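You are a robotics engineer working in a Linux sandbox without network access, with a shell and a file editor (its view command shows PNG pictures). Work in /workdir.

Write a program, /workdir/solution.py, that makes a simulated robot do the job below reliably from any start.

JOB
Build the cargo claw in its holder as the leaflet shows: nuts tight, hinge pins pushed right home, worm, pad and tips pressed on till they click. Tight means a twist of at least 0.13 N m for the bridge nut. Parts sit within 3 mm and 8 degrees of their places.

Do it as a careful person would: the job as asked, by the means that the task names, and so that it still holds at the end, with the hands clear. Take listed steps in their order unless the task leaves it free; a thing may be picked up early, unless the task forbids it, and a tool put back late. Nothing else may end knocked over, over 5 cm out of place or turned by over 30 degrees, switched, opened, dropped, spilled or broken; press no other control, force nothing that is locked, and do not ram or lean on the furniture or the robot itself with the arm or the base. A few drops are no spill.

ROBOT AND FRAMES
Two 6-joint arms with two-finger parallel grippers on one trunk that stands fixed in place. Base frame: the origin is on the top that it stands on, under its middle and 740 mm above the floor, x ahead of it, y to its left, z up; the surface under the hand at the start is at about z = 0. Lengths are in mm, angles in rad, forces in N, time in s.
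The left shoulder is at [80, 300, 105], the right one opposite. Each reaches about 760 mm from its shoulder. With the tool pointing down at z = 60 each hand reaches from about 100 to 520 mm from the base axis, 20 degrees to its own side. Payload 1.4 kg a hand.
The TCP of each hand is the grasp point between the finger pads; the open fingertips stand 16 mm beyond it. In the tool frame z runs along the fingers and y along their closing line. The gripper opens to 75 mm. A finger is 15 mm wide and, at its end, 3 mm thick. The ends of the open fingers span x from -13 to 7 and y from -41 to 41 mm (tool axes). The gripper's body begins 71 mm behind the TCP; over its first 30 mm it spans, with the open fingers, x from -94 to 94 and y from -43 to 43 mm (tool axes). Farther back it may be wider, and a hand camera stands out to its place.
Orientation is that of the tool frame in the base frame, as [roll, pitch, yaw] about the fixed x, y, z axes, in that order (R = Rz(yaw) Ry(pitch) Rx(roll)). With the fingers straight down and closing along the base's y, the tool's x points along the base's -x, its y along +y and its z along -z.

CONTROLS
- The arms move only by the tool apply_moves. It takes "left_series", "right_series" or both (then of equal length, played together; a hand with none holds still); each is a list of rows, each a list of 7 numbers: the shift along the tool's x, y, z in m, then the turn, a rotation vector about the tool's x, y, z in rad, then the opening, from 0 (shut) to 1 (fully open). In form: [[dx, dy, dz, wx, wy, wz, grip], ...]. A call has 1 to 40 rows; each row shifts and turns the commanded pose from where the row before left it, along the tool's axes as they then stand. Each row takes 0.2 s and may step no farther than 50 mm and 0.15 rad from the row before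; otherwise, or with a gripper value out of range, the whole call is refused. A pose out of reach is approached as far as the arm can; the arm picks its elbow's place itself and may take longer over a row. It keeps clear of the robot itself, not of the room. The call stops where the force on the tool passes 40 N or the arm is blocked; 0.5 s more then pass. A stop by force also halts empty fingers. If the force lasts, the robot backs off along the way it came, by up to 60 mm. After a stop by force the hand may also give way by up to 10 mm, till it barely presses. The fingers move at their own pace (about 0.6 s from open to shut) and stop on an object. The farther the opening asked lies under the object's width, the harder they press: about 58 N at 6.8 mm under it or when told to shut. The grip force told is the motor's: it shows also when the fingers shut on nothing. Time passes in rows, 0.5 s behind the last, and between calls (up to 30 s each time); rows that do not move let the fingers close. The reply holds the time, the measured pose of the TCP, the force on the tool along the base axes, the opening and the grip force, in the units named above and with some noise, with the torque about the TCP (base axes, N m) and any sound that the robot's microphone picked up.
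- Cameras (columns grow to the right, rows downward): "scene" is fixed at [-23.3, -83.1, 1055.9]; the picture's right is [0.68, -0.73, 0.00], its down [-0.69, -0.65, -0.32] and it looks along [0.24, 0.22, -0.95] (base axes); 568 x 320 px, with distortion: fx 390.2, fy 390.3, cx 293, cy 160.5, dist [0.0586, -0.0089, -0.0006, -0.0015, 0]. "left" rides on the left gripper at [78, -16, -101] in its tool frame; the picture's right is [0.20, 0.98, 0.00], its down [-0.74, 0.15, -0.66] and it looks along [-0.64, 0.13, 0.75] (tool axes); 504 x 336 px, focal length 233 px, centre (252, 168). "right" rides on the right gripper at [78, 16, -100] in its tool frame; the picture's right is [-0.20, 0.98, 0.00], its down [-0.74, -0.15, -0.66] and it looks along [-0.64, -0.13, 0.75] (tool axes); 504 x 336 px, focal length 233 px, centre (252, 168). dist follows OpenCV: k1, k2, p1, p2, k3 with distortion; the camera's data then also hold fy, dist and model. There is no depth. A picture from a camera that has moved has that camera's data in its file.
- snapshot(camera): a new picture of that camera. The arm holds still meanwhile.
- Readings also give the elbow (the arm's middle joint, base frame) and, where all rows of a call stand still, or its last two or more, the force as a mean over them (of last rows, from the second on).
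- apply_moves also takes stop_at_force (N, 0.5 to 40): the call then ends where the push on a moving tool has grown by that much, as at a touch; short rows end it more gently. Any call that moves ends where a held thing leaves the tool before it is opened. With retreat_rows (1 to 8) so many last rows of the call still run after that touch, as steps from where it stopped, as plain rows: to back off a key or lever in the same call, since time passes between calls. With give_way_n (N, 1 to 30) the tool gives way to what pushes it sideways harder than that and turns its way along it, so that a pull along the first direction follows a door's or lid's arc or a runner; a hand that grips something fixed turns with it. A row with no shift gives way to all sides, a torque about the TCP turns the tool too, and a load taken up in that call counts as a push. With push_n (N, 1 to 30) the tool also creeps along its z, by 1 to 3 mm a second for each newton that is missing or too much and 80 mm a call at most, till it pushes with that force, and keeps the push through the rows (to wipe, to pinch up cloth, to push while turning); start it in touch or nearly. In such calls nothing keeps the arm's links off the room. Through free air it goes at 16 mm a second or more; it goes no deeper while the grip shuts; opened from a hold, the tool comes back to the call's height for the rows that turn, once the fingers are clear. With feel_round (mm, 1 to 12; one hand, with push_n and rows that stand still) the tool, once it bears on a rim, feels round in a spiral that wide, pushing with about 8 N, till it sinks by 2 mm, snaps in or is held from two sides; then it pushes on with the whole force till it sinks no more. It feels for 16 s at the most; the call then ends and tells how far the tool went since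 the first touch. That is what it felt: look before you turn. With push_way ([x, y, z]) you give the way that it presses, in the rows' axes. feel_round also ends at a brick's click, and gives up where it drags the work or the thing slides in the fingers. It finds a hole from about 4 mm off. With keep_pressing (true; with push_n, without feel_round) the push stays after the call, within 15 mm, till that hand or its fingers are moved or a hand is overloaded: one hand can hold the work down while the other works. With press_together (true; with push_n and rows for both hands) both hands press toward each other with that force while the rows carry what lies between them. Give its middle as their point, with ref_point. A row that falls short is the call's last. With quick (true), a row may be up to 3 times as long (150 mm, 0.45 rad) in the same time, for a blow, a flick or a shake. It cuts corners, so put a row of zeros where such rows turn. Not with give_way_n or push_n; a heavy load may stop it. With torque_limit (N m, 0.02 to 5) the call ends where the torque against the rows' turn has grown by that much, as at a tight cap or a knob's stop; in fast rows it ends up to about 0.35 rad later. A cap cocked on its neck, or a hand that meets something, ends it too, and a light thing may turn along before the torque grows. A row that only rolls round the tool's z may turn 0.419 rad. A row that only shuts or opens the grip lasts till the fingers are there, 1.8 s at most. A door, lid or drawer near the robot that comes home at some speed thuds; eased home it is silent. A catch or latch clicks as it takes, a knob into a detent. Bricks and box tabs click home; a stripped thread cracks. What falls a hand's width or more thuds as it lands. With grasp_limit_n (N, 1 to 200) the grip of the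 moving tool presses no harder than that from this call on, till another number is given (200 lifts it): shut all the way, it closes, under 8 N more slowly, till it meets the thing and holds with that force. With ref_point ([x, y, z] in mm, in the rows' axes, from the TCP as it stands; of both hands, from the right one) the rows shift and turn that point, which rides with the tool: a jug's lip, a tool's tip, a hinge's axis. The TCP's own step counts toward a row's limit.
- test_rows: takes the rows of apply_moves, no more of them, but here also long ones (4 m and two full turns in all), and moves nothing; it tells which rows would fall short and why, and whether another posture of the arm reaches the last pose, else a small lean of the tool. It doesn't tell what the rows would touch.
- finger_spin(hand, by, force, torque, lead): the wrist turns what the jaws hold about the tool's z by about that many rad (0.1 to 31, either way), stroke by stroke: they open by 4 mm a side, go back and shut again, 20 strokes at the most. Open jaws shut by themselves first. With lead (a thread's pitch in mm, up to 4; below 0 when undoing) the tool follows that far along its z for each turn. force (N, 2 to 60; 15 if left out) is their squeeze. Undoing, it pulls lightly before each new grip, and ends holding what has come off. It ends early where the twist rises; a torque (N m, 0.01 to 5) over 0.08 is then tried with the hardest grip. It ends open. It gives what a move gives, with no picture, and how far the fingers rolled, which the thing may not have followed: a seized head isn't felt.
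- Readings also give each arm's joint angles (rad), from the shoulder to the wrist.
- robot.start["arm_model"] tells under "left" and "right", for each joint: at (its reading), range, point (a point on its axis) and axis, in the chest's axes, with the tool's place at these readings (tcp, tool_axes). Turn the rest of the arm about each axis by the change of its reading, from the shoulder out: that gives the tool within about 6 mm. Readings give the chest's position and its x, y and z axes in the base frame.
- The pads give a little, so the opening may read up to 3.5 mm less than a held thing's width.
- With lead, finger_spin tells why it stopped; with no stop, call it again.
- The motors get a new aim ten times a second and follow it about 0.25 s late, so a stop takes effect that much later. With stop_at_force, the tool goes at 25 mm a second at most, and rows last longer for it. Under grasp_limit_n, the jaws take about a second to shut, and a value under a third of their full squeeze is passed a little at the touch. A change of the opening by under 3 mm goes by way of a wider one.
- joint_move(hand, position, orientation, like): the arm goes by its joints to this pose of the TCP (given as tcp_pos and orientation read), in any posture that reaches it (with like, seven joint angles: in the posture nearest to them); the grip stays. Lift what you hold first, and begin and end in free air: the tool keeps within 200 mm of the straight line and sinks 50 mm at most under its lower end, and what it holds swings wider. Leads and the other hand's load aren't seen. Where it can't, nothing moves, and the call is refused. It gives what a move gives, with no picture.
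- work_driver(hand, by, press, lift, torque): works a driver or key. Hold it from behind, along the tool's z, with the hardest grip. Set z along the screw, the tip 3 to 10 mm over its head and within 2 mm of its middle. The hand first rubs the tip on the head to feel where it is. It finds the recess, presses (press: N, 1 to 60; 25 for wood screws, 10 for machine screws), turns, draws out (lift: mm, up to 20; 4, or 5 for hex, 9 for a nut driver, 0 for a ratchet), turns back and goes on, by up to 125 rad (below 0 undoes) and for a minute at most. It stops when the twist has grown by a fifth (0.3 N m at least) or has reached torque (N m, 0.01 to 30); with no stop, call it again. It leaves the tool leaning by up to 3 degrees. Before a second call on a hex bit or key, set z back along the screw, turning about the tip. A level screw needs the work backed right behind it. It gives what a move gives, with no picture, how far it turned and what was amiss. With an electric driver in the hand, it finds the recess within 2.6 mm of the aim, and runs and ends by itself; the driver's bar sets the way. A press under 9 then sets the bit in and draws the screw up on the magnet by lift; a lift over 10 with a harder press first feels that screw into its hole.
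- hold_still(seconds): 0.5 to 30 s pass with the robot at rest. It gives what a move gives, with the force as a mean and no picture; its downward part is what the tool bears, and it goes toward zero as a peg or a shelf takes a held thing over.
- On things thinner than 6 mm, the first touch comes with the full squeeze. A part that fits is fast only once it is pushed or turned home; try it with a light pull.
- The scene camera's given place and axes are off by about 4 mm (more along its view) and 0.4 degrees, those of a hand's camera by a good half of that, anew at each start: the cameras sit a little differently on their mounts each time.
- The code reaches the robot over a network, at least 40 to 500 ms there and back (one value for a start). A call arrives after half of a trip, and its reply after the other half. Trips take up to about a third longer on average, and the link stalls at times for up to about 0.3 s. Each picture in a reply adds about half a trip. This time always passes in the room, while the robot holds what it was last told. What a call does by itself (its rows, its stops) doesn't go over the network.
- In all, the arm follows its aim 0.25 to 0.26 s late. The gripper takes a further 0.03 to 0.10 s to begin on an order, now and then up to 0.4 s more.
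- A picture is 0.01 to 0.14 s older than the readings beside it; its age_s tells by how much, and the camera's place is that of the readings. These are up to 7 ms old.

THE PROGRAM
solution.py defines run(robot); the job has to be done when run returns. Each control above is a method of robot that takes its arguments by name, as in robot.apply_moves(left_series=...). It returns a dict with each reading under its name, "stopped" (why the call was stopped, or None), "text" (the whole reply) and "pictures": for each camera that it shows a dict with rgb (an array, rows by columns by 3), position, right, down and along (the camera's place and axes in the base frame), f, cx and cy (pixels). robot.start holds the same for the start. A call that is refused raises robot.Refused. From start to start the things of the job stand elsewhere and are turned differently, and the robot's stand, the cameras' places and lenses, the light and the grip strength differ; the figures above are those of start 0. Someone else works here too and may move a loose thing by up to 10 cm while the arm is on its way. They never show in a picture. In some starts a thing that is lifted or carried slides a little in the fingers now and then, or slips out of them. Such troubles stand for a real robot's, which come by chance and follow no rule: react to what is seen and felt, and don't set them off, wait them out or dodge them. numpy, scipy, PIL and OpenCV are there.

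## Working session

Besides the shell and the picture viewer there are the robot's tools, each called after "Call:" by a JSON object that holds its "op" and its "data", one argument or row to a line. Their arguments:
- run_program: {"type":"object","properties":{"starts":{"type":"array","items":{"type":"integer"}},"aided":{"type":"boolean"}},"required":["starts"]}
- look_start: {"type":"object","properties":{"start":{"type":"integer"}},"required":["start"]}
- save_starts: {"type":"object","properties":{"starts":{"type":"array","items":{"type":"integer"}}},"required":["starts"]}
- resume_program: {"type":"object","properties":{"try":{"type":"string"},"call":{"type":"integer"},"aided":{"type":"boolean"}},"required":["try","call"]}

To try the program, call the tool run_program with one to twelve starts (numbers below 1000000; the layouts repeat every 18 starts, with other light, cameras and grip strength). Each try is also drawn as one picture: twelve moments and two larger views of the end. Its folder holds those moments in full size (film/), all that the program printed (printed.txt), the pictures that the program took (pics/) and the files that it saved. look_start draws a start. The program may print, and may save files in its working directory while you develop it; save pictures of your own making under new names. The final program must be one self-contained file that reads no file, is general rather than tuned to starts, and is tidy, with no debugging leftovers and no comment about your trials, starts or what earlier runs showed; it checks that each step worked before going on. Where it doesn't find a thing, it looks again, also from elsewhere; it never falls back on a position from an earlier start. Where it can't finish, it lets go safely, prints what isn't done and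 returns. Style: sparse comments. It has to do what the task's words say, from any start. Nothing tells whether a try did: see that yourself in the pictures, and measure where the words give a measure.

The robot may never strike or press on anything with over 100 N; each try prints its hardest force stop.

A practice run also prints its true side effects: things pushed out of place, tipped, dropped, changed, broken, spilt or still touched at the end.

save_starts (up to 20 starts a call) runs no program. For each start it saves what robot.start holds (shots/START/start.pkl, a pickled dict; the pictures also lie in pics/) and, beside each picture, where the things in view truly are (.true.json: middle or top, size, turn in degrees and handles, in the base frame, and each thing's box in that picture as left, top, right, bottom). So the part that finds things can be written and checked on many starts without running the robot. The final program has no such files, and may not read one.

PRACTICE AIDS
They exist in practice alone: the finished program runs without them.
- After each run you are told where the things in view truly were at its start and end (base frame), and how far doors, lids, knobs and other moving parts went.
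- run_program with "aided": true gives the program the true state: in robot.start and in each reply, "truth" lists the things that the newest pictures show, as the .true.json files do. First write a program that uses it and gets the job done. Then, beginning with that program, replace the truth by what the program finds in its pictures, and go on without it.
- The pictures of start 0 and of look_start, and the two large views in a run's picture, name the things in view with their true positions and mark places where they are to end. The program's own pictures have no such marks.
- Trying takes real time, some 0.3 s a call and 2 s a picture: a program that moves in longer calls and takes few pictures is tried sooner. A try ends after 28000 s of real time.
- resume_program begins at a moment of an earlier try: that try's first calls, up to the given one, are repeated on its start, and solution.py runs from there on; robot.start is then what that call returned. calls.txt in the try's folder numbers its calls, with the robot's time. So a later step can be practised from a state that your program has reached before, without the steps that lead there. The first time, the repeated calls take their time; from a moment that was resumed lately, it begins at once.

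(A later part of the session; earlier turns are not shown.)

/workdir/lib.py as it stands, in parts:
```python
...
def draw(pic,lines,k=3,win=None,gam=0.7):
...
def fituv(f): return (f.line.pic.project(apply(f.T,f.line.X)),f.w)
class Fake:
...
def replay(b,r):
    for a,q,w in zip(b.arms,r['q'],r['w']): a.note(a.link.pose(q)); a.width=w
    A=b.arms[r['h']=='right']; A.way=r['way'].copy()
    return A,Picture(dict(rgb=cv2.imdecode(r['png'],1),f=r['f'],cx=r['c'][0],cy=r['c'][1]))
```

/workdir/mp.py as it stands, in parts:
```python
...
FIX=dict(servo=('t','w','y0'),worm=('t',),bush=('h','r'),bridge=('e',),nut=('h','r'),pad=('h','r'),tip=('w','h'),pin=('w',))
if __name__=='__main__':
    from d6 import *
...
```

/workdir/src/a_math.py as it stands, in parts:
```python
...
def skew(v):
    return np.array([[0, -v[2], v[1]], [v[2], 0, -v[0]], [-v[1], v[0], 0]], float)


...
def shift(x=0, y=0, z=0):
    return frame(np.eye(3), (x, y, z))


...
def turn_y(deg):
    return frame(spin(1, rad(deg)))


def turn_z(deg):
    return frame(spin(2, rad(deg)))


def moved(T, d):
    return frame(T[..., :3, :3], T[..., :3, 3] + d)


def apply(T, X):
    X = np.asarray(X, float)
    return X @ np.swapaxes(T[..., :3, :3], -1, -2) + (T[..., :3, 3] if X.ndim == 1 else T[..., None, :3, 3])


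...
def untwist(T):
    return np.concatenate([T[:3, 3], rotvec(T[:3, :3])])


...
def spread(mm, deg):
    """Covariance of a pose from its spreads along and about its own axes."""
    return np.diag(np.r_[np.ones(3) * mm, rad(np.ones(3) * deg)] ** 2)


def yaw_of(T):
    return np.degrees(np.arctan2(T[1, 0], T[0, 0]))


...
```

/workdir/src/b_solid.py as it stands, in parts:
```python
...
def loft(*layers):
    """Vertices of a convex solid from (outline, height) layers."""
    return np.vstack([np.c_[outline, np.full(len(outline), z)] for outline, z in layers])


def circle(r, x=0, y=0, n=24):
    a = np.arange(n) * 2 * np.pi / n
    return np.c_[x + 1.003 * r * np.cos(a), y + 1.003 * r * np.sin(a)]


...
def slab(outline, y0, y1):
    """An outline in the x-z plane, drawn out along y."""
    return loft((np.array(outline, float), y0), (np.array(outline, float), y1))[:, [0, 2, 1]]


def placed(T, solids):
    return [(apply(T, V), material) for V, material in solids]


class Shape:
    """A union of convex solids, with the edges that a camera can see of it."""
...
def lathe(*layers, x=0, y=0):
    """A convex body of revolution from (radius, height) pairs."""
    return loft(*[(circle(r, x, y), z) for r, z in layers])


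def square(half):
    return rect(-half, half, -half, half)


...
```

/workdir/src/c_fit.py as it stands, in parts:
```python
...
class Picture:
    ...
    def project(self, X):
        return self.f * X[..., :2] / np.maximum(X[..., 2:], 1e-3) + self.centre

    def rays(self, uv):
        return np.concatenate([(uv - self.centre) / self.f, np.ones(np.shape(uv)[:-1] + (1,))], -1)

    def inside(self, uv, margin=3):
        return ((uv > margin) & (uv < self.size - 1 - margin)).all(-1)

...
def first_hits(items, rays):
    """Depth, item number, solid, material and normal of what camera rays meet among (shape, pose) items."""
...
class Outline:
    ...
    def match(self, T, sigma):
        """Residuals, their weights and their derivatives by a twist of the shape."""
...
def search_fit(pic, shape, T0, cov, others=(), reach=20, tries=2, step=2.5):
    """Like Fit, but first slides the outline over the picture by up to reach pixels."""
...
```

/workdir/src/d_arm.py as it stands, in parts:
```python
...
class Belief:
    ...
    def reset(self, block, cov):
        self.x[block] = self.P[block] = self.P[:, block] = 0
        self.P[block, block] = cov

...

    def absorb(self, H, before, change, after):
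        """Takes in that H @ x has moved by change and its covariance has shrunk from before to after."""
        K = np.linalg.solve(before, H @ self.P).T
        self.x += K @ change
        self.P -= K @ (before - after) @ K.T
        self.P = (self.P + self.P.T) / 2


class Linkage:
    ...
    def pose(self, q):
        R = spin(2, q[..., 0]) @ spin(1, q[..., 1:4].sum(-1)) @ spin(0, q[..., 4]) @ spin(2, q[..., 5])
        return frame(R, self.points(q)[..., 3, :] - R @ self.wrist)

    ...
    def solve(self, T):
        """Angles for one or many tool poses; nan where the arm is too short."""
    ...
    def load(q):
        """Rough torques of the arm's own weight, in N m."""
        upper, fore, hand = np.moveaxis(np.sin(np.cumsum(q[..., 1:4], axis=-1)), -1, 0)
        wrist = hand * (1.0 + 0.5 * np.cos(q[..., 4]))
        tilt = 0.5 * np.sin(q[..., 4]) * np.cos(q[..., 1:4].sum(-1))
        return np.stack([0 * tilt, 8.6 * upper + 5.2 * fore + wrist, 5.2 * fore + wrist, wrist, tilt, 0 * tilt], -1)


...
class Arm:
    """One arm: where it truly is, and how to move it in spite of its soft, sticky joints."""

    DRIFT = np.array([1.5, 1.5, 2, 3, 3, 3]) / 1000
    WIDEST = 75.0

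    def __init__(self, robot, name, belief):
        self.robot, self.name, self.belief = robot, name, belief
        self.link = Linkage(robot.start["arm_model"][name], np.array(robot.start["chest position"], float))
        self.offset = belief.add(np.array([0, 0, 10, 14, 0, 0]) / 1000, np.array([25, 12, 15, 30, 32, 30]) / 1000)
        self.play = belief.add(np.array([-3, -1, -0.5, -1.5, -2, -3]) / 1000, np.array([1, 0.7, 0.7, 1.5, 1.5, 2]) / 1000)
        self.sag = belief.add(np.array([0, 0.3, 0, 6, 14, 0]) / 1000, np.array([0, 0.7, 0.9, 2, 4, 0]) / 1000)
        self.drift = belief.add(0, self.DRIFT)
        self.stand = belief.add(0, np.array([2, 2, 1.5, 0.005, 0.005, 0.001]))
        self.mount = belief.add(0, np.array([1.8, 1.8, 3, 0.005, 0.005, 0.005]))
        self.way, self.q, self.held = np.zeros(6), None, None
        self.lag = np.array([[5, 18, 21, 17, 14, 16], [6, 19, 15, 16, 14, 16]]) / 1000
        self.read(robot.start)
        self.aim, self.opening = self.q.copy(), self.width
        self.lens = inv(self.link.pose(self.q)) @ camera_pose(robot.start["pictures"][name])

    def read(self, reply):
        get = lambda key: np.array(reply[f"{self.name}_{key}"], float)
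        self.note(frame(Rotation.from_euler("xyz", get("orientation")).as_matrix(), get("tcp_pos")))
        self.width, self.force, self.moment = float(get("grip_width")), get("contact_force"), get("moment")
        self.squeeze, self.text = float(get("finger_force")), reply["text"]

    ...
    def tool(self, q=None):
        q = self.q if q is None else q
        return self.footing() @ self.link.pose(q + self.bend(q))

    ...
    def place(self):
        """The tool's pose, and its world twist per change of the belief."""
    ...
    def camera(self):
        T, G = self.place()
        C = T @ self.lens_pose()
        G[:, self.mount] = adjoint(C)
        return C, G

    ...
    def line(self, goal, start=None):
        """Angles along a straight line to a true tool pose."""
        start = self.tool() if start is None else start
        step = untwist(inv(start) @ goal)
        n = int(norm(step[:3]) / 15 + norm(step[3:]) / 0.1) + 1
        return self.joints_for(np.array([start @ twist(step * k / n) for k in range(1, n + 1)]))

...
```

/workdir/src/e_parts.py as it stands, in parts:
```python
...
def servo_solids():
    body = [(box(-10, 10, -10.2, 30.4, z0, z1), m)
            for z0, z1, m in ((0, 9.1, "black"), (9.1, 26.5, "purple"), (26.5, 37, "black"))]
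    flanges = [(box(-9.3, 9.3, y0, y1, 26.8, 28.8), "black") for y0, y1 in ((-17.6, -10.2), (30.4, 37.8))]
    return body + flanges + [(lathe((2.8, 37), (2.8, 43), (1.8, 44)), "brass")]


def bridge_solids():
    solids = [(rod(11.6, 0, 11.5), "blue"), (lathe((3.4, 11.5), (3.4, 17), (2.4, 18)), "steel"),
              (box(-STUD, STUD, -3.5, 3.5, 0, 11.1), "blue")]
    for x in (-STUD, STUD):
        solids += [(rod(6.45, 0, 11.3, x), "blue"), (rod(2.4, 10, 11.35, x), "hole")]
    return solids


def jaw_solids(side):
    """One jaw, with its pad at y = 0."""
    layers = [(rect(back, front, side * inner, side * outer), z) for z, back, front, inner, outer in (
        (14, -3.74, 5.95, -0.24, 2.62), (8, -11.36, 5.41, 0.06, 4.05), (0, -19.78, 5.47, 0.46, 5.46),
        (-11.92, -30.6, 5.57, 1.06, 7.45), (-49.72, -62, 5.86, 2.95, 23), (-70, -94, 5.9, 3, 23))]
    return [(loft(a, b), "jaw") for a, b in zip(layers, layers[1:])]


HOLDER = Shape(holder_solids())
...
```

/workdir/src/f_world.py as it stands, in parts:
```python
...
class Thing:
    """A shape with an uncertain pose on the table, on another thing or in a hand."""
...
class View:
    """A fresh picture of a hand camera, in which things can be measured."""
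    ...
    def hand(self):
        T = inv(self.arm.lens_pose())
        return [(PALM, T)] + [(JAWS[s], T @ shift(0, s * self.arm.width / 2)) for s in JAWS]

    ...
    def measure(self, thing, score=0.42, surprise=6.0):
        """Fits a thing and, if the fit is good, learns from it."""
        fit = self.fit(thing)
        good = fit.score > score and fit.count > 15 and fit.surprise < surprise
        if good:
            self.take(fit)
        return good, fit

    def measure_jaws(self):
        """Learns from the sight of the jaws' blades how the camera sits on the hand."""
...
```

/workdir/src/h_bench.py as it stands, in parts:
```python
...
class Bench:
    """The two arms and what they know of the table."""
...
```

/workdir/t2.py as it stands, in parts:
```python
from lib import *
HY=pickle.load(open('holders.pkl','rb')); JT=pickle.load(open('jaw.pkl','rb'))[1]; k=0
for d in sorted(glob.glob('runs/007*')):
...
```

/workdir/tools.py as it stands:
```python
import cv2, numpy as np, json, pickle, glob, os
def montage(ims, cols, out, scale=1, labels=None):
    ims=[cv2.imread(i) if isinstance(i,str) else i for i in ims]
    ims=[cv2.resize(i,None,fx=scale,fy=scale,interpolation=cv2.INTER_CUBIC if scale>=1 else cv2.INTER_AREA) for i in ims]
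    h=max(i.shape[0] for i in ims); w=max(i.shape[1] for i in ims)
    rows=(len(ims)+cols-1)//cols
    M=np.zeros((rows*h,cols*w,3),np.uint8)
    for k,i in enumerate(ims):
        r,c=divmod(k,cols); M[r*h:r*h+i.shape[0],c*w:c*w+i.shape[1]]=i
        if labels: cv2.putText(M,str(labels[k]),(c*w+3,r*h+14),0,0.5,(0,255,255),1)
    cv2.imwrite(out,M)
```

```bash
cd /workdir && for s in 0 1 3 4 8 11; do echo == $s; cut -c1-600 runs/009_start$s/log.txt | grep -v '^0\.[0-9]*$'; done; python3 -c "
from lib import *
R=pickle.load(open('runs/009_start0/rec.pkl','rb'))
montage([cv2.imdecode(r['png'],1)[:,:,::-1].copy() for r in R if r['tag']=='survey'],3,'v/a.png'); print(len(R[7]['truth']),R[7]['truth'][0])
"
```

```text
== 0
48.5
right 330 380 Setback('the arm was stopped on its way') ['the right forearm leant on something, up to 12 N', 'stops so far: 1, the hardest at 40 N', 'stopped in row 11 (right hand): the force on the tool passed its limit at 40 N (the readings are from after the stop); the commanded pose is now the measured one']
right 400 620 Setback('the arm was stopped on its way') ['the right forearm leant on something, up to 47 N', 'hardest press of base, trunk or arm so far: 47 N', 'stops so far: 2, the hardest at 40 N', 'stopped in row 5 (right hand): the arm was blocked (forearm on something outside); the commanded pose is now the measured one']
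right 150 620 Setback('the arm was stopped on its way') ['the right forearm leant on something, up to 48 N', 'hardest press of base, trunk or arm so far: 47 N', 'stops so far: 3, the hardest at 40 N', 'stopped in row 4 (right hand): the arm was blocked (forearm on something outside); the commanded pose is now the measured one']
69.1
{'stopped': None, 'text': "right hand would fall short: row 4, 5, 6, 7, 8 (row 4: the arm would meet the robot's body; short by 74.0 mm and 0.122 rad; another posture of the arm reaches the last pose)", 'right hand would fall short': "row 4, 5, 6, 7, 8 (row 4: the arm would meet the robot's body; short by 74.0 mm and 0.122 rad; another posture of the arm reaches the last pose)", 'truth': [{'name': 'claw servo', 'centre': [158.0, 52.0, 22.0], 'size': [55.0, 20.0, 44.0], 'yaw': -138.0, 'tilt': 0, 'foot_top_z': [0.0, 44.0]}, {'name': 'bronze bush', 'centre': [269.0, 33.0, 5.0], 'size': [16.0, 16.
{'stopped': None, 'text': 'every row is in reach', 'every row is in reach': '', 'truth': [{'name': 'claw servo', 'centre': [158.0, 52.0, 22.0], 'size': [55.0, 20.0, 44.0], 'yaw': -138.0, 'tilt': 0, 'foot_top_z': [0.0, 44.0]}, {'name': 'bronze bush', 'centre': [269.0, 33.0, 5.0], 'size': [16.0, 16.0, 10.0], 'yaw': -163.0, 'tilt': 0, 'foot_top_z': [0.0, 10.0]}, {'name': 'bearing bridge', 'centre': [124.0, -173.0, 9.0], 'size': [23.0, 67.0, 18.0], 'yaw': 23.0, 'tilt': 0, 'foot_top_z': [0.0, 18.0]}, {'name': 'toothed finger', 'centre': [389.0, 438.0, 61.0], 'size': [62.0, 12.0, 101.0], 'yaw': -13.
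== 1
43.8
68.5
== 3
43.6
right 400 620 Setback('the arm was stopped on its way') ['the right forearm leant on something, up to 45 N', 'hardest press of base, trunk or arm so far: 45 N', 'stops so far: 1', 'stopped in row 8 (right hand): the arm was blocked (forearm on something outside); the commanded pose is now the measured one']
right 150 620 Setback('the arm was stopped on its way') ['the right forearm leant on something, up to 24 N', 'hardest press of base, trunk or arm so far: 45 N', 'stops so far: 2', 'stopped in row 4 (right hand): the arm was blocked; the commanded pose is now the measured one']
65.2
== 4
39.1
right 400 620 Setback('the arm was stopped on its way') ['the right forearm leant on something, up to 46 N', 'hardest press of base, trunk or arm so far: 46 N', 'stops so far: 1', 'stopped in row 5 (right hand): the arm was blocked (forearm on something outside); the commanded pose is now the measured one']
right 150 620 Setback('the arm was stopped on its way') ['the right forearm leant on something, up to 48 N', 'hardest press of base, trunk or arm so far: 48 N', 'stops so far: 2', 'stopped in row 4 (right hand): the arm was blocked (forearm on something outside); the commanded pose is now the measured one']
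58.5
== 8
47.0
right 400 620 Setback('the arm was stopped on its way') ['the right forearm leant on something, up to 48 N', 'hardest press of base, trunk or arm so far: 47 N', 'stops so far: 1', 'stopped in row 4 (right hand): the arm was blocked (forearm on something outside); the commanded pose is now the measured one']
right 150 620 Setback('the arm was stopped on its way') ['the right forearm leant on something, up to 48 N', 'hardest press of base, trunk or arm so far: 48 N', 'stops so far: 2', 'stopped in row 4 (right hand): the arm was blocked (forearm on something outside); the commanded pose is now the measured one']
68.9
== 11
38.5
right 150 620 Setback('the arm was stopped on its way') ['the right forearm leant on something, up to 31 N', 'stops so far: 1', 'stopped in row 3 (right hand): the arm was blocked; the commanded pose is now the measured one']
59.1
16 {'name': 'claw servo', 'centre': [158.0, 52.0, 22.0], 'size': [55.0, 20.0, 44.0], 'yaw': -138.0, 'tilt': 0, 'foot_top_z': [0.0, 44.0]}
```

View /workdir/v/a.png

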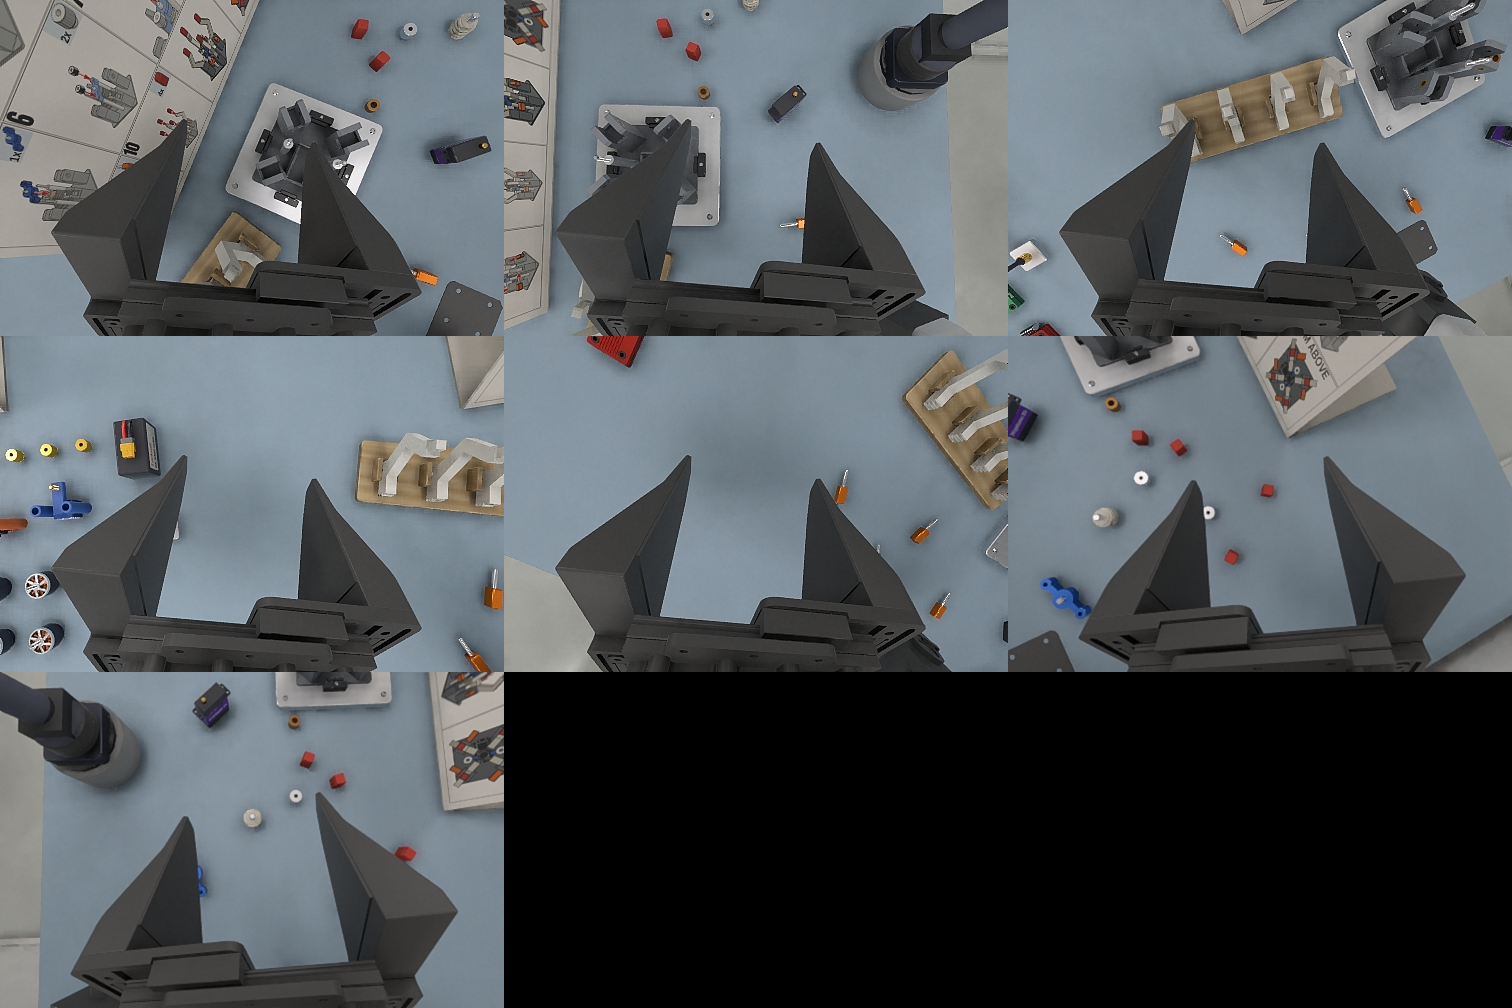

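View /workdir/runs/009_start0/film.png

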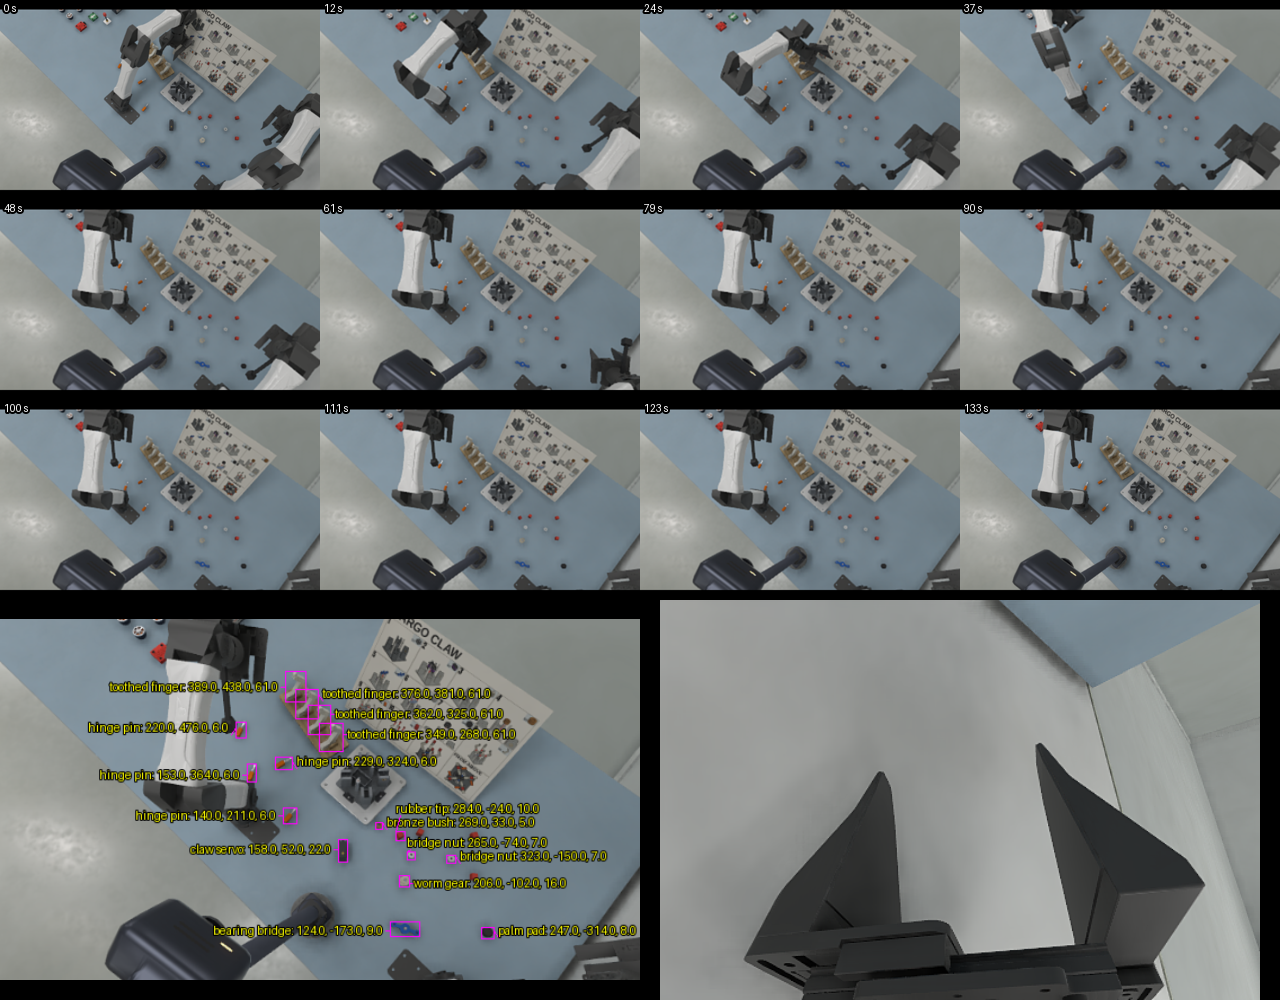

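```bash
cd /workdir && python3 - <<'E'
p='src/e_parts.py'; s=open(p).read()
s=s.replace('''def jaw_solids(side):''','''def pin_solids():
    return placed(turn_y(90), [(loft((square(5), -24.5), (square(6), -23.5), (square(6), 0)), "orange"),
                               (lathe((2.4, 0), (2.4, 20), (1.2, 22.5)), "steel")])


WORM = [(lathe((9.8, 0), (11.7, 2.6), (11.7, 17.8), (10.2, 21.1)), "cream"),
        (lathe((3.3, 21.1), (3.3, 30.5), (2.3, 32)), "steel")]
BUSH = [(rod(8, 0, 10), "brass"), (rod(3.8, 9, 10.05), "hole")]
NUT = [(rod(4.5, 0, 4.5), "mirror"), (rod(8.5, 4.5, 13.9), "mirror"), (rod(8.5, 13.9, 14), "bright"),
       (rod(2.46, 13, 14.05), "hole")]
PAD = [(lathe((11, 0), (11, 12.35), (8.1, 16)), "black")]
TIP = [(loft((square(7.5), 0), (square(7.5), 15.1), (square(5.7), 20)), "red")]


def jaw_solids(side):''')
open(p,'w').write(s)
E
cat >> lib.py <<'E'
def refine(builder,P,obs,fixed=(),iters=4,psig=3.0,wide=2.0,verbose=True):
    """obs: list of dict(pic,T,T0,cov,others). joint fit of parameters and poses"""
    keys=[k for k in P if k not in fixed]; P=dict(P); P0=dict(P)
    for it in range(iters):
        sh=Shape(builder(P)); dV=[]
        for k in keys:
            Q=dict(P); Q[k]+=0.01; dV.append((np.vstack([V for V,_ in builder(Q)])-sh.V)/0.01)
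        dV=np.array(dV); A=np.eye(len(keys))/psig**2; b=np.array([(P0[k]-P[k]) for k in keys])/psig**2; sc=[]
        for o in obs:
            f=Fit(o['pic'],sh,o['T0'],o['cov'],o.get('others',()),o['T'],(wide if it<iters-2 else 1.2,),step=o.get('step',2.5))
            o['T']=f.T; o['fit']=f; l=f.line; sc.append(f.score)
            if f.count<6: continue
            r,w,J=l.match(f.T,wide*0.7 if it<iters-2 else 0.8)
            e=sh.ends[l.edge]; dX=dV[:,e[:,0]]*(1-l.t)[None,:,None]+dV[:,e[:,1]]*l.t[None,:,None]
            K=np.einsum('knj,nj->nk',dX,J[:,:3]); pr=inv(o['cov'])
            Hjj=J.T@(J*w[:,None])+pr; Hjk=J.T@(K*w[:,None]); gj=J.T@(w*r)-pr@untwist(inv(o['T0'])@f.T)
            A+=K.T@(K*w[:,None])-Hjk.T@np.linalg.solve(Hjj,Hjk); b+=K.T@(w*r)-Hjk.T@np.linalg.solve(Hjj,gj)
        d=np.linalg.solve(A,b)
        for k,x in zip(keys,d): P[k]+=x
    sd=np.sqrt(np.diag(inv(A)))
    if verbose: print('score',np.mean(sc).round(3),', '.join('%s=%.2f'%(k,P[k])+('?' if s>0.25 else '') for k,s in zip(keys,sd)))
    return P
def G(p): return type('o',(),p)
SH={'bearing bridge':'bridge','bridge nut':'nut','bronze bush':'bush','claw servo':'servo','hinge pin':'pin','palm pad':'pad','rubber tip':'tip','toothed finger':'finger','worm gear':'worm'}
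def tpose(t):
    "pose of my model from a truth entry (upright things)"
    n=SH[t['name']]; c=t['centre']; y=t['yaw']; T=shift(c[0],c[1],t['foot_top_z'][0])
    if n=='servo': return T@turn_z(y+90)@shift(0,-10.1)
    if n=='bridge': return T@turn_z(y+90)
    if n=='pin': return shift(*c)@turn_z(y+90)@shift(1)
    return T@turn_z(y)
class Rec:
    def __init__(s,d): s.start=pickle.load(open(d+'/start.pkl','rb')); s.rec=pickle.load(open(d+'/rec.pkl','rb'))
    def truths(s):
        T={}
        for r in s.rec:
            for t in r['truth'] or []:
                if t['name'] in SH: T[(t['name'],tuple(t['centre']))]=t
        return [T[k] for k in sorted(T)]
E
cat > t1.py <<'E'
from lib import *
SHP=dict(servo=Shape(servo_solids()),bridge=Shape(bridge_solids()),pin=Shape(pin_solids()),worm=Shape(WORM),bush=Shape(BUSH),nut=Shape(NUT),pad=Shape(PAD),tip=Shape(TIP))
HY=pickle.load(open('holders.pkl','rb')); HY[3]=(320,-20,0)
def calib(s,verbose=True):
    R=Rec(f'runs/009_start{s}'); b=Bench(R); B=b.belief
    hold=Thing(B,'holder',HOLDER,shift(320,HY[s][1],0),spread([15,25,0.01],[0.01,0.01,2])); b.things=[hold]; tr={}
    for t in R.truths():
        n=SH[t['name']]
        if n in SHP: th=Thing(B,n,SHP[n],tpose(t),spread([12,12,0.01],[0.01,0.01,3])); b.things.append(th); tr[th]=tpose(t)
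    views=[]
    for rep in range(1):
      for r in R.rec:
        A,pic=replay(b,r); v=View(A,b.things,pic)
        if r['tag']=='jaw': v.measure_jaws(); continue
        o=[]
        for th in b.things:
            P=apply(inv(A.camera()[0])@th.pose(),th.middle)
            if not pic.inside(pic.project(P),-40 if th is hold else 8) or P[2]<0: continue
            g,f=v.measure(th); o.append('%s %.2f/%.1f%s'%(th.name,f.score,f.surprise,'' if g else '!'))
        if verbose>1: print(A.name,*o)
        views.append((r,pic))
    if verbose:
        print(s,'holder',hold.pose()[:3,3],yaw_of(hold.pose()).round(1),' '.join('%s%s'%(th.name,(th.pose()[:2,3]-T[:2,3]).round().astype(int)) for th,T in tr.items()))
        for A in b.arms: print('   ',(B.x[A.offset]*1000).round(),B.x[A.stand]*[1,1,1,1000,1000,1000],B.x[A.mount]*[1,1,1,1000,1000,1000])
    return R,b,views
if __name__=='__main__':
    for s in (0,1,3,4,8,11): calib(s,2 if s==0 else 1)
E
time python3 t1.py
```

```text
left holder 0.77/1.5 nut 0.82/0.9 bush 0.87/0.9 servo 0.72/1.5 pin 0.72/1.5 pin 0.00/0.0! tip 0.84/0.6 tip 0.82/0.8 worm 0.73/1.4
left holder 0.77/1.9 nut 0.78/1.0 bush 0.87/0.5 servo 0.78/3.1 pin 0.78/2.3 pin 0.00/0.0! tip 0.80/0.6 tip 0.76/1.3
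left holder 0.72/2.8 bush 0.56/0.3! pin 0.77/1.9 pin 0.00/0.0! pin 0.00/0.0! pin 0.00/0.0!
left pin 0.73/2.0 pin 0.00/0.0! pin 0.78/1.9
left pin 0.75/2.4 pin 0.72/1.4! pin 0.81/2.0 pin 0.78/2.2
right bridge 0.82/1.1 nut 0.79/2.0 nut 0.88/0.4 bush 0.86/1.1 pad 0.00/0.0! tip 0.75/0.7 tip 0.82/1.1 tip 0.72/0.5 worm 0.72/1.4
right bridge 0.74/1.2 nut 0.83/2.5 nut 0.00/0.0! bush 0.87/1.1 servo 0.75/3.8 pad 0.00/0.0! tip 0.82/1.1 tip 0.80/1.5 tip 0.76/1.0 worm 0.76/1.5
0 holder [312.84 137.06   0.  ] 1.0 bridge[-9 -2] nut[-9  1] nut[-8  1] bush[-11   2] servo[-13   0] pin[-16   1] pin[-20   2] pin[-20   3] pin[-18   3] pad[0 0] tip[-10   2] tip[-10   3] tip[-6  2] worm[-9  0]
    [12.  1.  9. 78. -1. 17.] [ 3.59  0.49  0.01 -4.49 -2.19  0.02] [ 0.37  2.13 -1.97 -0.64  0.62 -1.05]
    [  9. -11.   0.  31.   2.  11.] [ 0.24 -1.31  0.55 -0.62 -2.41  0.02] [-1.24  0.11  2.32  1.78  5.    0.15]
1 holder [ 333.58 -370.81    0.  ] -0.1 bridge[ 7 -5] nut[ 8 -3] nut[ 8 -4] bush[ 6 -4] servo[0 0] pin[ 6 -1] pin[ 6 -2] pin[ 8 -3] pin[ 7 -1] pad[ 7 -7] tip[ 8 -6] tip[ 8 -4] tip[ 9 -5] tip[ 9 -6] worm[ 8 -6]
    [ 21.  -9. -16.  19.  10. -54.] [ 0.4   1.11  1.1  -2.88 -1.75  0.03] [ 1.25  1.77 -1.01 -0.42  1.26  1.7 ]
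    [  7.  -7. -11. -31.  36.  -6.] [-3.47  0.67  0.38  8.08 -2.62  0.01] [ 0.8  -1.71  0.77  8.08  1.41 -3.88]
3 holder [277.55 -18.55   0.  ] -0.9 bridge[-1 -2] nut[-2 -2] nut[-3 -3] bush[-5 -4] servo[0 0] pin[5 2] pin[5 1] pin[7 2] pin[4 1] pad[-3 -3] tip[-1 -4] tip[-3 -4] tip[ 2 -3] worm[1 1]
    [-22.   2.  -4. -41. -13.  13.] [-3.32  1.    0.06 -0.89 -4.89 -0.04] [ 0.71 -1.12 -2.61  0.47 -7.31 -0.61]
    [-27.   2.   8.  24. -39.   1.] [ 3.77 -0.49 -0.29 -1.07 -2.92 -0.04] [ 0.52 -1.05  0.9  -1.73  1.79 -4.28]
4 holder [320.63  85.94  -0.  ] 1.0 bridge[-5  5] nut[-5  0] nut[-1  1] bush[-2  3] servo[-5  5] pin[-10  -1] pin[-12   3] pin[-8  2] pin[-10   4] pad[0 3] tip[0 1] tip[-2  3] tip[-1  3] worm[-3  2]
    [ 18.   9.   6.  48.  17. -36.] [ 3.8   2.13  0.59  2.99 -8.58  0.03] [ 3.1  -0.38  1.72 -4.18 -2.26 -1.91]
    [ 11.  -6.  -0. -15. -11.  -0.] [-1.56 -3.    0.37 -1.47 -5.05  0.02] [-2.92  1.58 -4.62 -0.05  2.7  -1.73]
8 holder [317.52 137.94   0.  ] 1.0 bridge[-7 -1] nut[-4  1] nut[-3  1] bush[-5  0] servo[-5  1] pin[  7 -46] pin[-10   2] pin[-11   3] pin[-15   2] pad[-1  3] tip[-5  6] tip[-5  7] worm[-7  7]
    [ 11.   0.  12.  54. -23. -39.] [ 2.56  1.69  0.29 -3.28 -4.4   0.02] [ 0.03  0.88  1.21 -0.45 -3.61  1.47]
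    [  1.   1.  -6.  16. -34. -38.] [-0.56 -1.78  0.32  2.86 -5.7   0.  ] [-2.03  0.43 -4.98 -0.86 -3.59 -1.27]
11 holder [332.18 -67.88  -0.  ] -0.8 bridge[ 1 -4] nut[ 3 -1] nut[ 6 -2] bush[ 3 -2] servo[4 1] pin[9 5] pin[9 4] pin[8 2] pin[10  2] pad[ 4 -2] tip[4 0] tip[ 2 -2] tip[ 3 -3] tip[ 5 -3] worm[ 3 -6]
    [-11.   2. -26. -41.  13. 103.] [-2.21 -0.15  0.79  5.5  -0.34 -0.02] [-1.71  0.79 -0.63  2.88 -5.05  3.34]
    [-17.   4.   2. -21. -22. -39.] [ -0.31   0.65   0.04  -3.93 -15.53  -0.03] [-0.5   2.18 -4.17 -0.71  6.07  1.89]
real	0m5.694s
user	0m5.677s
sys	0m0.196s
```

```bash
cd /workdir && cat > t2.py <<'E'
from t1 import *
for s in (0,1,3,4,8,11):
    R=Rec(f'runs/009_start{s}'); b=Bench(R); B=b.belief; q0=[A.q.copy() for A in b.arms]
    for A in b.arms: B.reset(A.stand,np.diag(np.array([15,15,8,0.005,0.005,0.001])**2))
    hold=Thing(B,'holder',HOLDER,shift(320,HY[s][1],0),spread([25,25,0.01],[0.01,0.01,2])); b.things=[hold]; tr={}
    for t in R.truths():
        n=SH[t['name']]
        if n in SHP: th=Thing(B,n,SHP[n],tpose(t),spread([.4,.4,0.01],[0.01,0.01,1])); b.things.append(th); tr[th]=tpose(t)
    sur=[]
    for r in R.rec:
        A,pic=replay(b,r); v=View(A,b.things,pic)
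        if r['tag']=='jaw': v.measure_jaws(); continue
        for th in b.things:
            P=apply(inv(A.camera()[0])@th.pose(),th.middle)
            if not pic.inside(pic.project(P),-40 if th is hold else 8) or P[2]<0: continue
            g,f=v.measure(th)
            if g: sur.append(f.surprise)
    print(s,hold.pose()[:3,3],yaw_of(hold.pose()).round(1),len(sur),np.mean(sur).round(2))
    for A,q in zip(b.arms,q0):
        A.way*=0; B.x[A.drift]=0
        print('   ',(B.x[A.offset]*1000).round(),B.x[A.stand]*[1,1,1,1000,1000,1000],'sd',np.sqrt(np.diag(B.P)[A.stand][:3]),'tcp err at start',A.tool(q)[:3,3]-A.link.pose(q)[:3,3])
E
python3 t2.py
```

```text
0 [326.18 133.34  -0.  ] -0.1 38 1.58
    [-7. -3. 13. 79. -4. 19.] [22.03  1.1  -0.69 -4.95 -6.18 -0.01] sd [0.95 0.83 2.9 ] tcp err at start [-0.54  1.1   3.08]
    [-4. -4. 10. 14. -0. 17.] [ 5.57 -0.54  1.67 -1.48 -0.99 -0.01] sd [2.63 1.92 3.4 ] tcp err at start [ 0.03 -0.83  1.43]
1 [ 325.62 -366.92   -0.  ] 0.0 31 1.82
    [ 12.  -5.   2.  24.  -1. -43.] [ 5.58 -0.02 13.31  0.13 -1.12  0.02] sd [9.53 4.28 5.88] tcp err at start [-0.46  2.27 15.49]
    [  9.  -4.  -7. -36.  38.  -6.] [-11.29   3.53  -0.28   5.28  -6.63   0.01] sd [1.01 0.76 2.78] tcp err at start [-12.8   -9.05   1.35]
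3 [275.47 -17.21  -0.  ] 0.0 30 1.69
    [ -6.  -0.  -4. -39. -10.  13.] [-10.43  -1.58  -0.47   0.54  -3.29  -0.01] sd [1.25 0.88 3.06] tcp err at start [-0.32 -1.39 -2.5 ]
    [-11.  -9.   8.  37. -36.  -0.] [ 9.71 -1.6  -3.36  1.58 -4.1  -0.02] sd [1.5  1.2  2.93] tcp err at start [-1.42  0.57 -0.02]
4 [325.66  83.13  -0.  ] -0.1 43 1.65
    [  2.   2.  13.  49.  17. -33.] [15.11  3.57  0.38  2.01 -9.95  0.  ] sd [1.   0.82 2.86] tcp err at start [-1.03 -0.28  1.99]
    [ -3.  -6.   4. -23. -13.   4.] [-3.63 -2.26  0.5  -3.06 -3.17 -0.  ] sd [1.63 1.25 3.11] tcp err at start [ 0.42 -0.61  1.31]
8 [325.63 133.12  -0.  ] -0.0 34 1.66
    [ -9.  -1.  16.  51. -24. -40.] [14.83  1.87  0.55 -2.37 -6.24 -0.01] sd [1.14 0.89 2.96] tcp err at start [-1.87  1.64  1.46]
    [-17.  -7.   2.  14. -38. -39.] [ 1.43 -0.61 -1.54  2.18 -5.68 -0.03] sd [1.71 1.27 3.02] tcp err at start [-2.84 -2.19  2.  ]
11 [325.49 -67.43  -0.  ] 0.0 37 1.88
    [  7.   0. -14. -55.  15. 102.] [-15.98  -4.87   1.63   3.86   0.32   0.01] sd [1.81 1.27 3.13] tcp err at start [ 1.21 -1.05  1.79]
    [ -2.  -0.   8. -23. -19. -41.] [ -2.55  -1.55   0.08   0.16 -15.65  -0.  ] sd [1.14 0.95 2.72] tcp err at start [-0.7  -0.93  1.09]
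```

```bash
cd /workdir && python3 - <<'E'
p='src/d_arm.py'; s=open(p).read()
s=s.replace('''    def absorb(self, H, before''','''    def tie(self, block, H):
        """Adds H @ x to a block."""
        F = np.eye(len(self.x))
        F[block] += H
        self.x, self.P = F @ self.x, F @ self.P @ F.T

    def absorb(self, H, before''')
s=s.replace('''np.array([2, 2, 1.5, 0.005, 0.005, 0.001]))''','''np.array([1, 1, 1.5, 0.004, 0.005, 0.001]))''')
s=s.replace('''        self.way, self.q, self.held = np.zeros(6), None, None
''','''        self.way, self.q, self.held = np.zeros(6), self.link.solve(moved(self.HOME, self.link.base)), None
        # The readings are zeroed at the home pose: there the joints' errors leave the TCP in place.
        T, G = self.place()
        G[:, self.stand] = G[:, self.drift] = 0
        belief.tie(self.stand, np.vstack([skew(T[:3, 3]) @ G[3:] - G[:3], 0 * G[3:]]))
        self.q = None
''')
s=s.replace('''    WIDEST = 75.0
''','''    HOME = shift(338, 0, 115) @ turn_y(180)
    WIDEST = 75.0
''')
open(p,'w').write(s)
E
python3 -c "
from lib import *
for s in range(18):
    S=Fake(s).start; print(s,S['left_tcp_pos'],S['right_tcp_pos'],np.round(S['left_orientation'],1),np.round(S['right_orientation'],1))
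"; sed -i 's/HY\[3\]=(320,-20,0)/HY[3]=(275,-17,0); HY[4]=(325,83,0)/; s/shift(320,HY/shift(HY[s][0],HY/' t1.py; python3 t1.py | tail -18
```

```text
0 [397.6, 294.0, 106.5] [397.7, -294.5, 125.1] [-3.1 -0.  -3.1] [ 3.1 -0.   3.1]
1 [397.3, 295.0, 118.1] [85.2, -638.4, 124.0] [-3.1 -0.  -3.1] [-3.1 -0.   3.1]
2 [398.1, 294.5, 116.7] [158.4, -538.3, 124.7] [-3.1  0.  -3.1] [ 3.1 -0.   3.1]
3 [397.6, 294.0, 117.4] [398.3, -294.1, 124.7] [-3.1 -0.  -3.1] [ 3.1 -0.   3.1]
4 [305.0, 294.8, 117.9] [398.2, -293.7, 124.9] [-3.1 -0.  -3.1] [ 3.1 -0.   3.1]
5 [398.3, 294.2, 115.5] [398.4, -294.3, 124.9] [-3.1 -0.  -3.1] [ 3.1 -0.   3.1]
6 [397.8, 294.9, 117.3] [397.6, -294.1, 124.7] [-3.1 -0.  -3.1] [ 3.1 -0.   3.1]
7 [397.9, 294.0, 117.3] [397.5, -293.5, 124.8] [-3.1 -0.  -3.1] [ 3.1 -0.   3.1]
8 [396.9, 294.1, 119.2] [397.5, -294.0, 124.5] [-3.1  0.  -3.1] [ 3.1 -0.   3.1]
9 [398.1, 294.2, 117.0] [398.7, -294.1, 124.1] [-3.1 -0.  -3.1] [ 3.1 -0.   3.1]
10 [397.0, 293.2, 117.0] [397.2, -293.5, 124.8] [-3.1 -0.  -3.1] [ 3.1 -0.   3.1]
11 [397.0, 294.4, 117.1] [398.2, -294.2, 124.6] [-3.1 -0.  -3.1] [ 3.1 -0.   3.1]
12 [397.2, 294.0, 117.8] [398.5, -293.9, 125.3] [-3.1 -0.  -3.1] [ 3.1 -0.   3.1]
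13 [397.9, 294.9, 117.3] [398.6, -294.3, 124.9] [-3.1 -0.  -3.1] [ 3.1 -0.   3.1]
14 [397.9, 294.0, 117.0] [398.0, -294.1, 125.3] [-3.1 -0.  -3.1] [ 3.1 -0.   3.1]
15 [397.3, 293.6, 117.0] [398.3, -293.7, 124.9] [-3.1 -0.  -3.1] [ 3.1 -0.   3.1]
16 [396.9, 293.9, 117.6] [397.5, -294.6, 125.3] [-3.1 -0.  -3.1] [ 3.1 -0.   3.1]
17 [397.4, 294.3, 117.2] [397.8, -294.9, 124.5] [-3.1 -0.  -3.1] [ 3.1 -0.   3.1]
0 holder [326.09 134.08   0.  ] -0.1 bridge[-1 -1] nut[0 0] nut[ 1 -1] bush[0 0] servo[-1  0] pin[-1  2] pin[-2  2] pin[0 2] pin[-1  2] pad[0 0] tip[0 0] tip[0 0] tip[ 2 -1] worm[ 0 -1]
    [-8.  1. 11. 77. -2. 18.] [20.69  2.43  0.12 -4.64 -4.35  0.23] [ 0.41  2.09 -1.99 -1.11  0.35 -1.  ]
    [-0.  0.  9.  7.  1. 20.] [ 3.72 -1.45  3.51 -0.65 -3.8  -0.26] [-1.26  0.06  2.31  1.25  5.23  0.04]
1 holder [ 326.32 -368.51    0.  ] 0.3 bridge[ 1 -3] nut[ 1 -2] nut[ 2 -3] bush[ 0 -3] servo[0 0] pin[-3  0] pin[-2  0] pin[-1 -1] pin[-1  1] pad[ 2 -5] tip[ 3 -4] tip[ 2 -2] tip[ 2 -2] tip[ 4 -3] worm[ 2 -3]
    [  6.  10.   8.   5.  14. -54.] [ 2.98  2.96  7.49 -1.3  -1.23  0.13] [ 1.28  1.76 -1.01 -0.52  1.08  1.68]
    [ 14.  -1. -10. -38.  35.  -5.] [-12.26   1.25   1.59   4.85  -3.47  -0.02] [ 0.8  -1.73  0.76  7.82  1.38 -3.92]
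3 holder [275.88 -17.31  -0.  ] 0.1 bridge[1 0] nut[ 0 -2] nut[ 0 -1] bush[ 1 -2] servo[ 0 -1] pin[-1  0] pin[-1  1] pin[-1  2] pin[0 0] pad[ 0 -2] tip[ 1 -1] tip[ 1 -1] tip[2 0] worm[ 0 -1]
    [ -2.   2.  -3. -44.  -7.  15.] [-11.35  -1.32   2.03   2.82  -1.55  -0.07] [ 0.63 -1.16 -2.57  0.3  -6.71 -0.33]
    [ -9.  -5.   6.  36. -37.  -1.] [ 9.98 -2.66 -2.18 -0.31 -4.54  0.06] [ 0.49 -1.03  0.91 -1.51  2.01 -4.14]
4 holder [325.17  83.88  -0.  ] -0.1 bridge[0 1] nut[-2  1] nut[-1  0] bush[0 0] servo[0 0] pin[-2  1] pin[-1  3] pin[-1  1] pin[-1  2] pad[-1  0] tip[-1 -1] tip[0 1] tip[1 0] worm[-1  1]
    [ -0.   7.  11.  45.  16. -36.] [13.36  4.67  1.89  2.1  -9.04  0.11] [ 3.13 -0.39  1.75 -4.2  -2.54 -1.87]
    [ -2.  -0.   3. -28. -12.   5.] [-5.95 -1.81  2.36 -2.48 -3.51 -0.13] [-2.93  1.56 -4.61 -0.23  2.82 -1.64]
8 holder [326.71 134.1   -0.  ] -0.0 bridge[-2 -1] nut[ 1 -1] nut[ 1 -2] bush[ 0 -1] servo[ 1 -1] pin[0 2] pin[0 1] pin[0 2] pin[-1  1] pad[ 2 -3] tip[2 1] tip[2 1] worm[3 1]
    [-12.  -1.  13.  51. -25. -43.] [15.2   2.72  0.66 -4.09 -5.44  0.33] [ 0.08  0.86  1.2  -0.84 -4.06  1.64]
    [-10.   6.  -0.   2. -36. -33.] [ 0.03 -2.47  3.04  2.31 -4.43 -0.4 ] [-2.07  0.39 -4.99 -1.36 -3.26 -1.28]
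11 holder [324.7 -66.3   0. ] 0.1 bridge[ 1 -1] nut[-1  1] nut[0 0] bush[0 0] servo[-2  0] pin[-2  3] pin[-4  3] pin[-2  2] pin[-1  3] pad[0 1] tip[-1  1] tip[0 0] tip[0 0] tip[0 0] worm[ 2 -1]
    [  1.  12. -14. -69.   7.  95.] [-20.33  -3.01   6.4    2.24   1.65   0.08] [-1.65  0.8  -0.64  2.92 -5.52  3.43]
    [ -1.   2.   4. -23. -21. -39.] [ -4.28  -1.76   1.21  -1.8  -12.03  -0.1 ] [-0.5   2.22 -4.14 -0.19  6.13  1.6 ]
```

```bash
cd /workdir && cat > mf.py <<'E'
from lib import *
def finger(p):
    g=G(p); w=g.w
    return [(slab(o,-w,w),'white') for o in ([(g.t0,g.a0),(g.t1,g.a0),(g.t1,g.a1),(g.t2,g.a1)],[(g.f0,0),(g.f1,0),(g.f1,g.b1),(g.t1,g.a1),(g.f0,g.a1)],
        [(g.t1,g.a1),(g.f1,g.b1),(g.e1,g.ez),(g.e0,g.ez)],[(g.e0,g.ez),(g.e1,g.ez),(g.n1,g.nz),(g.n0,g.nz),(g.n0,g.mz)])]+[(box(g.p0,g.p1,-g.pw,g.pw,g.nz,g.top),'white')]
PF=dict(w=6,t0=-31,t2=-28,t1=-7,a0=9,a1=26,f0=-9,f1=10.5,b1=28,e0=15.5,e1=31,ez=60,n0=0,n1=13,nz=91,mz=86,p0=2,p1=10,pw=4,top=101)
def rack(p):
    g=G(p); S=[(box(g.x0,g.x1,-g.l,g.l,0,10,4),'wood')]
    for k in range(4):
        y=(k-1.5)*58
        for s in (-1,1): S.append((box(g.c0,g.c1,y+s*6.5,y+s*g.cw,10,g.ch),'wood'))
    return S
PR=dict(x0=-38,x1=38,l=120,c0=-12,c1=15,cw=13,ch=24)
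def full(p): return rack(p)+[s for k in range(4) for s in placed(shift(0,(k-1.5)*58,10),finger(p))]
def leaflet(p):
    g=G(p); return [(slab([(0,0),(g.d,g.h),(g.b,0)],-g.w,g.w),'white')]
PL=dict(d=115,h=250,b=230,w=195)
E
cat > t2.py <<'E'
from t1 import *
from mf import *
P={**PF,**PR}; sh=Shape(full(P)); obs=[]; ims=[]; tops=[]
for s in (0,1,3,4,8,11):
    R,b,views=calib(s,0); F=[t for t in R.truths() if t['name']=='toothed finger']; c=np.mean([t['centre'] for t in F],0); W=shift(c[0],c[1],0)@turn_z(F[0]['yaw'])
    top=np.zeros((2000//4,1000//4,3),np.uint8); best=np.full(top.shape[:2],1e9)
    for r,pic in views:
        A,_=replay(b,r); v=View(A,b.things,pic); C=A.camera()[0]; T0=inv(C)@W; cov=spread([3,3,1.5],[.5,.5,1]); oth=v.hand()+[(HOLDER,inv(C)@b.things[0].pose())]
        f=search_fit(pic,sh,T0,cov,oth,8)
        if f.count>150 and f.score>0.3: obs.append(dict(pic=pic,T=f.T,T0=T0,cov=cov,others=oth))
        Y,X=np.mgrid[-1000:1000:4,-200:800:4]; Pc=apply(inv(C),np.c_[X.ravel(),Y.ravel(),0*X.ravel()]); uv=pic.project(Pc); ok=pic.inside(uv)&(Pc[:,2]>0); i=np.flatnonzero(ok)
        i=i[first_hits(v.hand(),pic.rays(uv[i]))[1]<0]; d=norm(Pc[i],axis=1); m=d<best.ravel()[i]; i=i[m]; best.ravel()[i]=d[m]
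        top.reshape(-1,3)[i]=pic.rgb[uv[i,1].round().astype(int),uv[i,0].round().astype(int),::-1]
    top=top.transpose(1,0,2)[::-1,::-1].copy()
    for y in range(-900,1000,100):
        for x in range(-100,800,100): cv2.circle(top,((1000-y)//4,(800-x)//4),2 if x==0 or y==0 else 1,(0,0,255),-1)
    tops.append(top)
P=refine(full,P,obs,('w','top','f0'),iters=6,psig=2); pickle.dump(P,open('finger.pkl','wb'))
obs.sort(key=lambda o:-o['fit'].count)
for o in obs[:6]:
    uv=o['fit'].line.uv; lo,hi=uv.min(0),uv.max(0); w=(hi-lo).max()+10; c=(lo+hi)/2; ims.append(draw(o['pic'],[fituv(o['fit'])],500/w,(c[0]-w/2,c[1]-w/2,w,w)))
montage(ims,3,'v/a.png'); montage(tops,3,'v/b.png',labels=(0,1,3,4,8,11))
E
python3 t2.py
```

```text
score 0.774 t0=-31.16?, t2=-29.57?, t1=-8.05?, a0=7.95, a1=25.46, f1=10.99?, b1=24.67?, e0=16.44?, e1=31.63?, ez=58.88, n0=-0.81?, n1=11.96?, nz=91.27, mz=86.06?, p0=2.46?, p1=10.55?, pw=4.02, x0=-38.75?, x1=41.07?, l=114.93, c0=-12.31?, c1=15.06?, cw=12.15, ch=24.75
```

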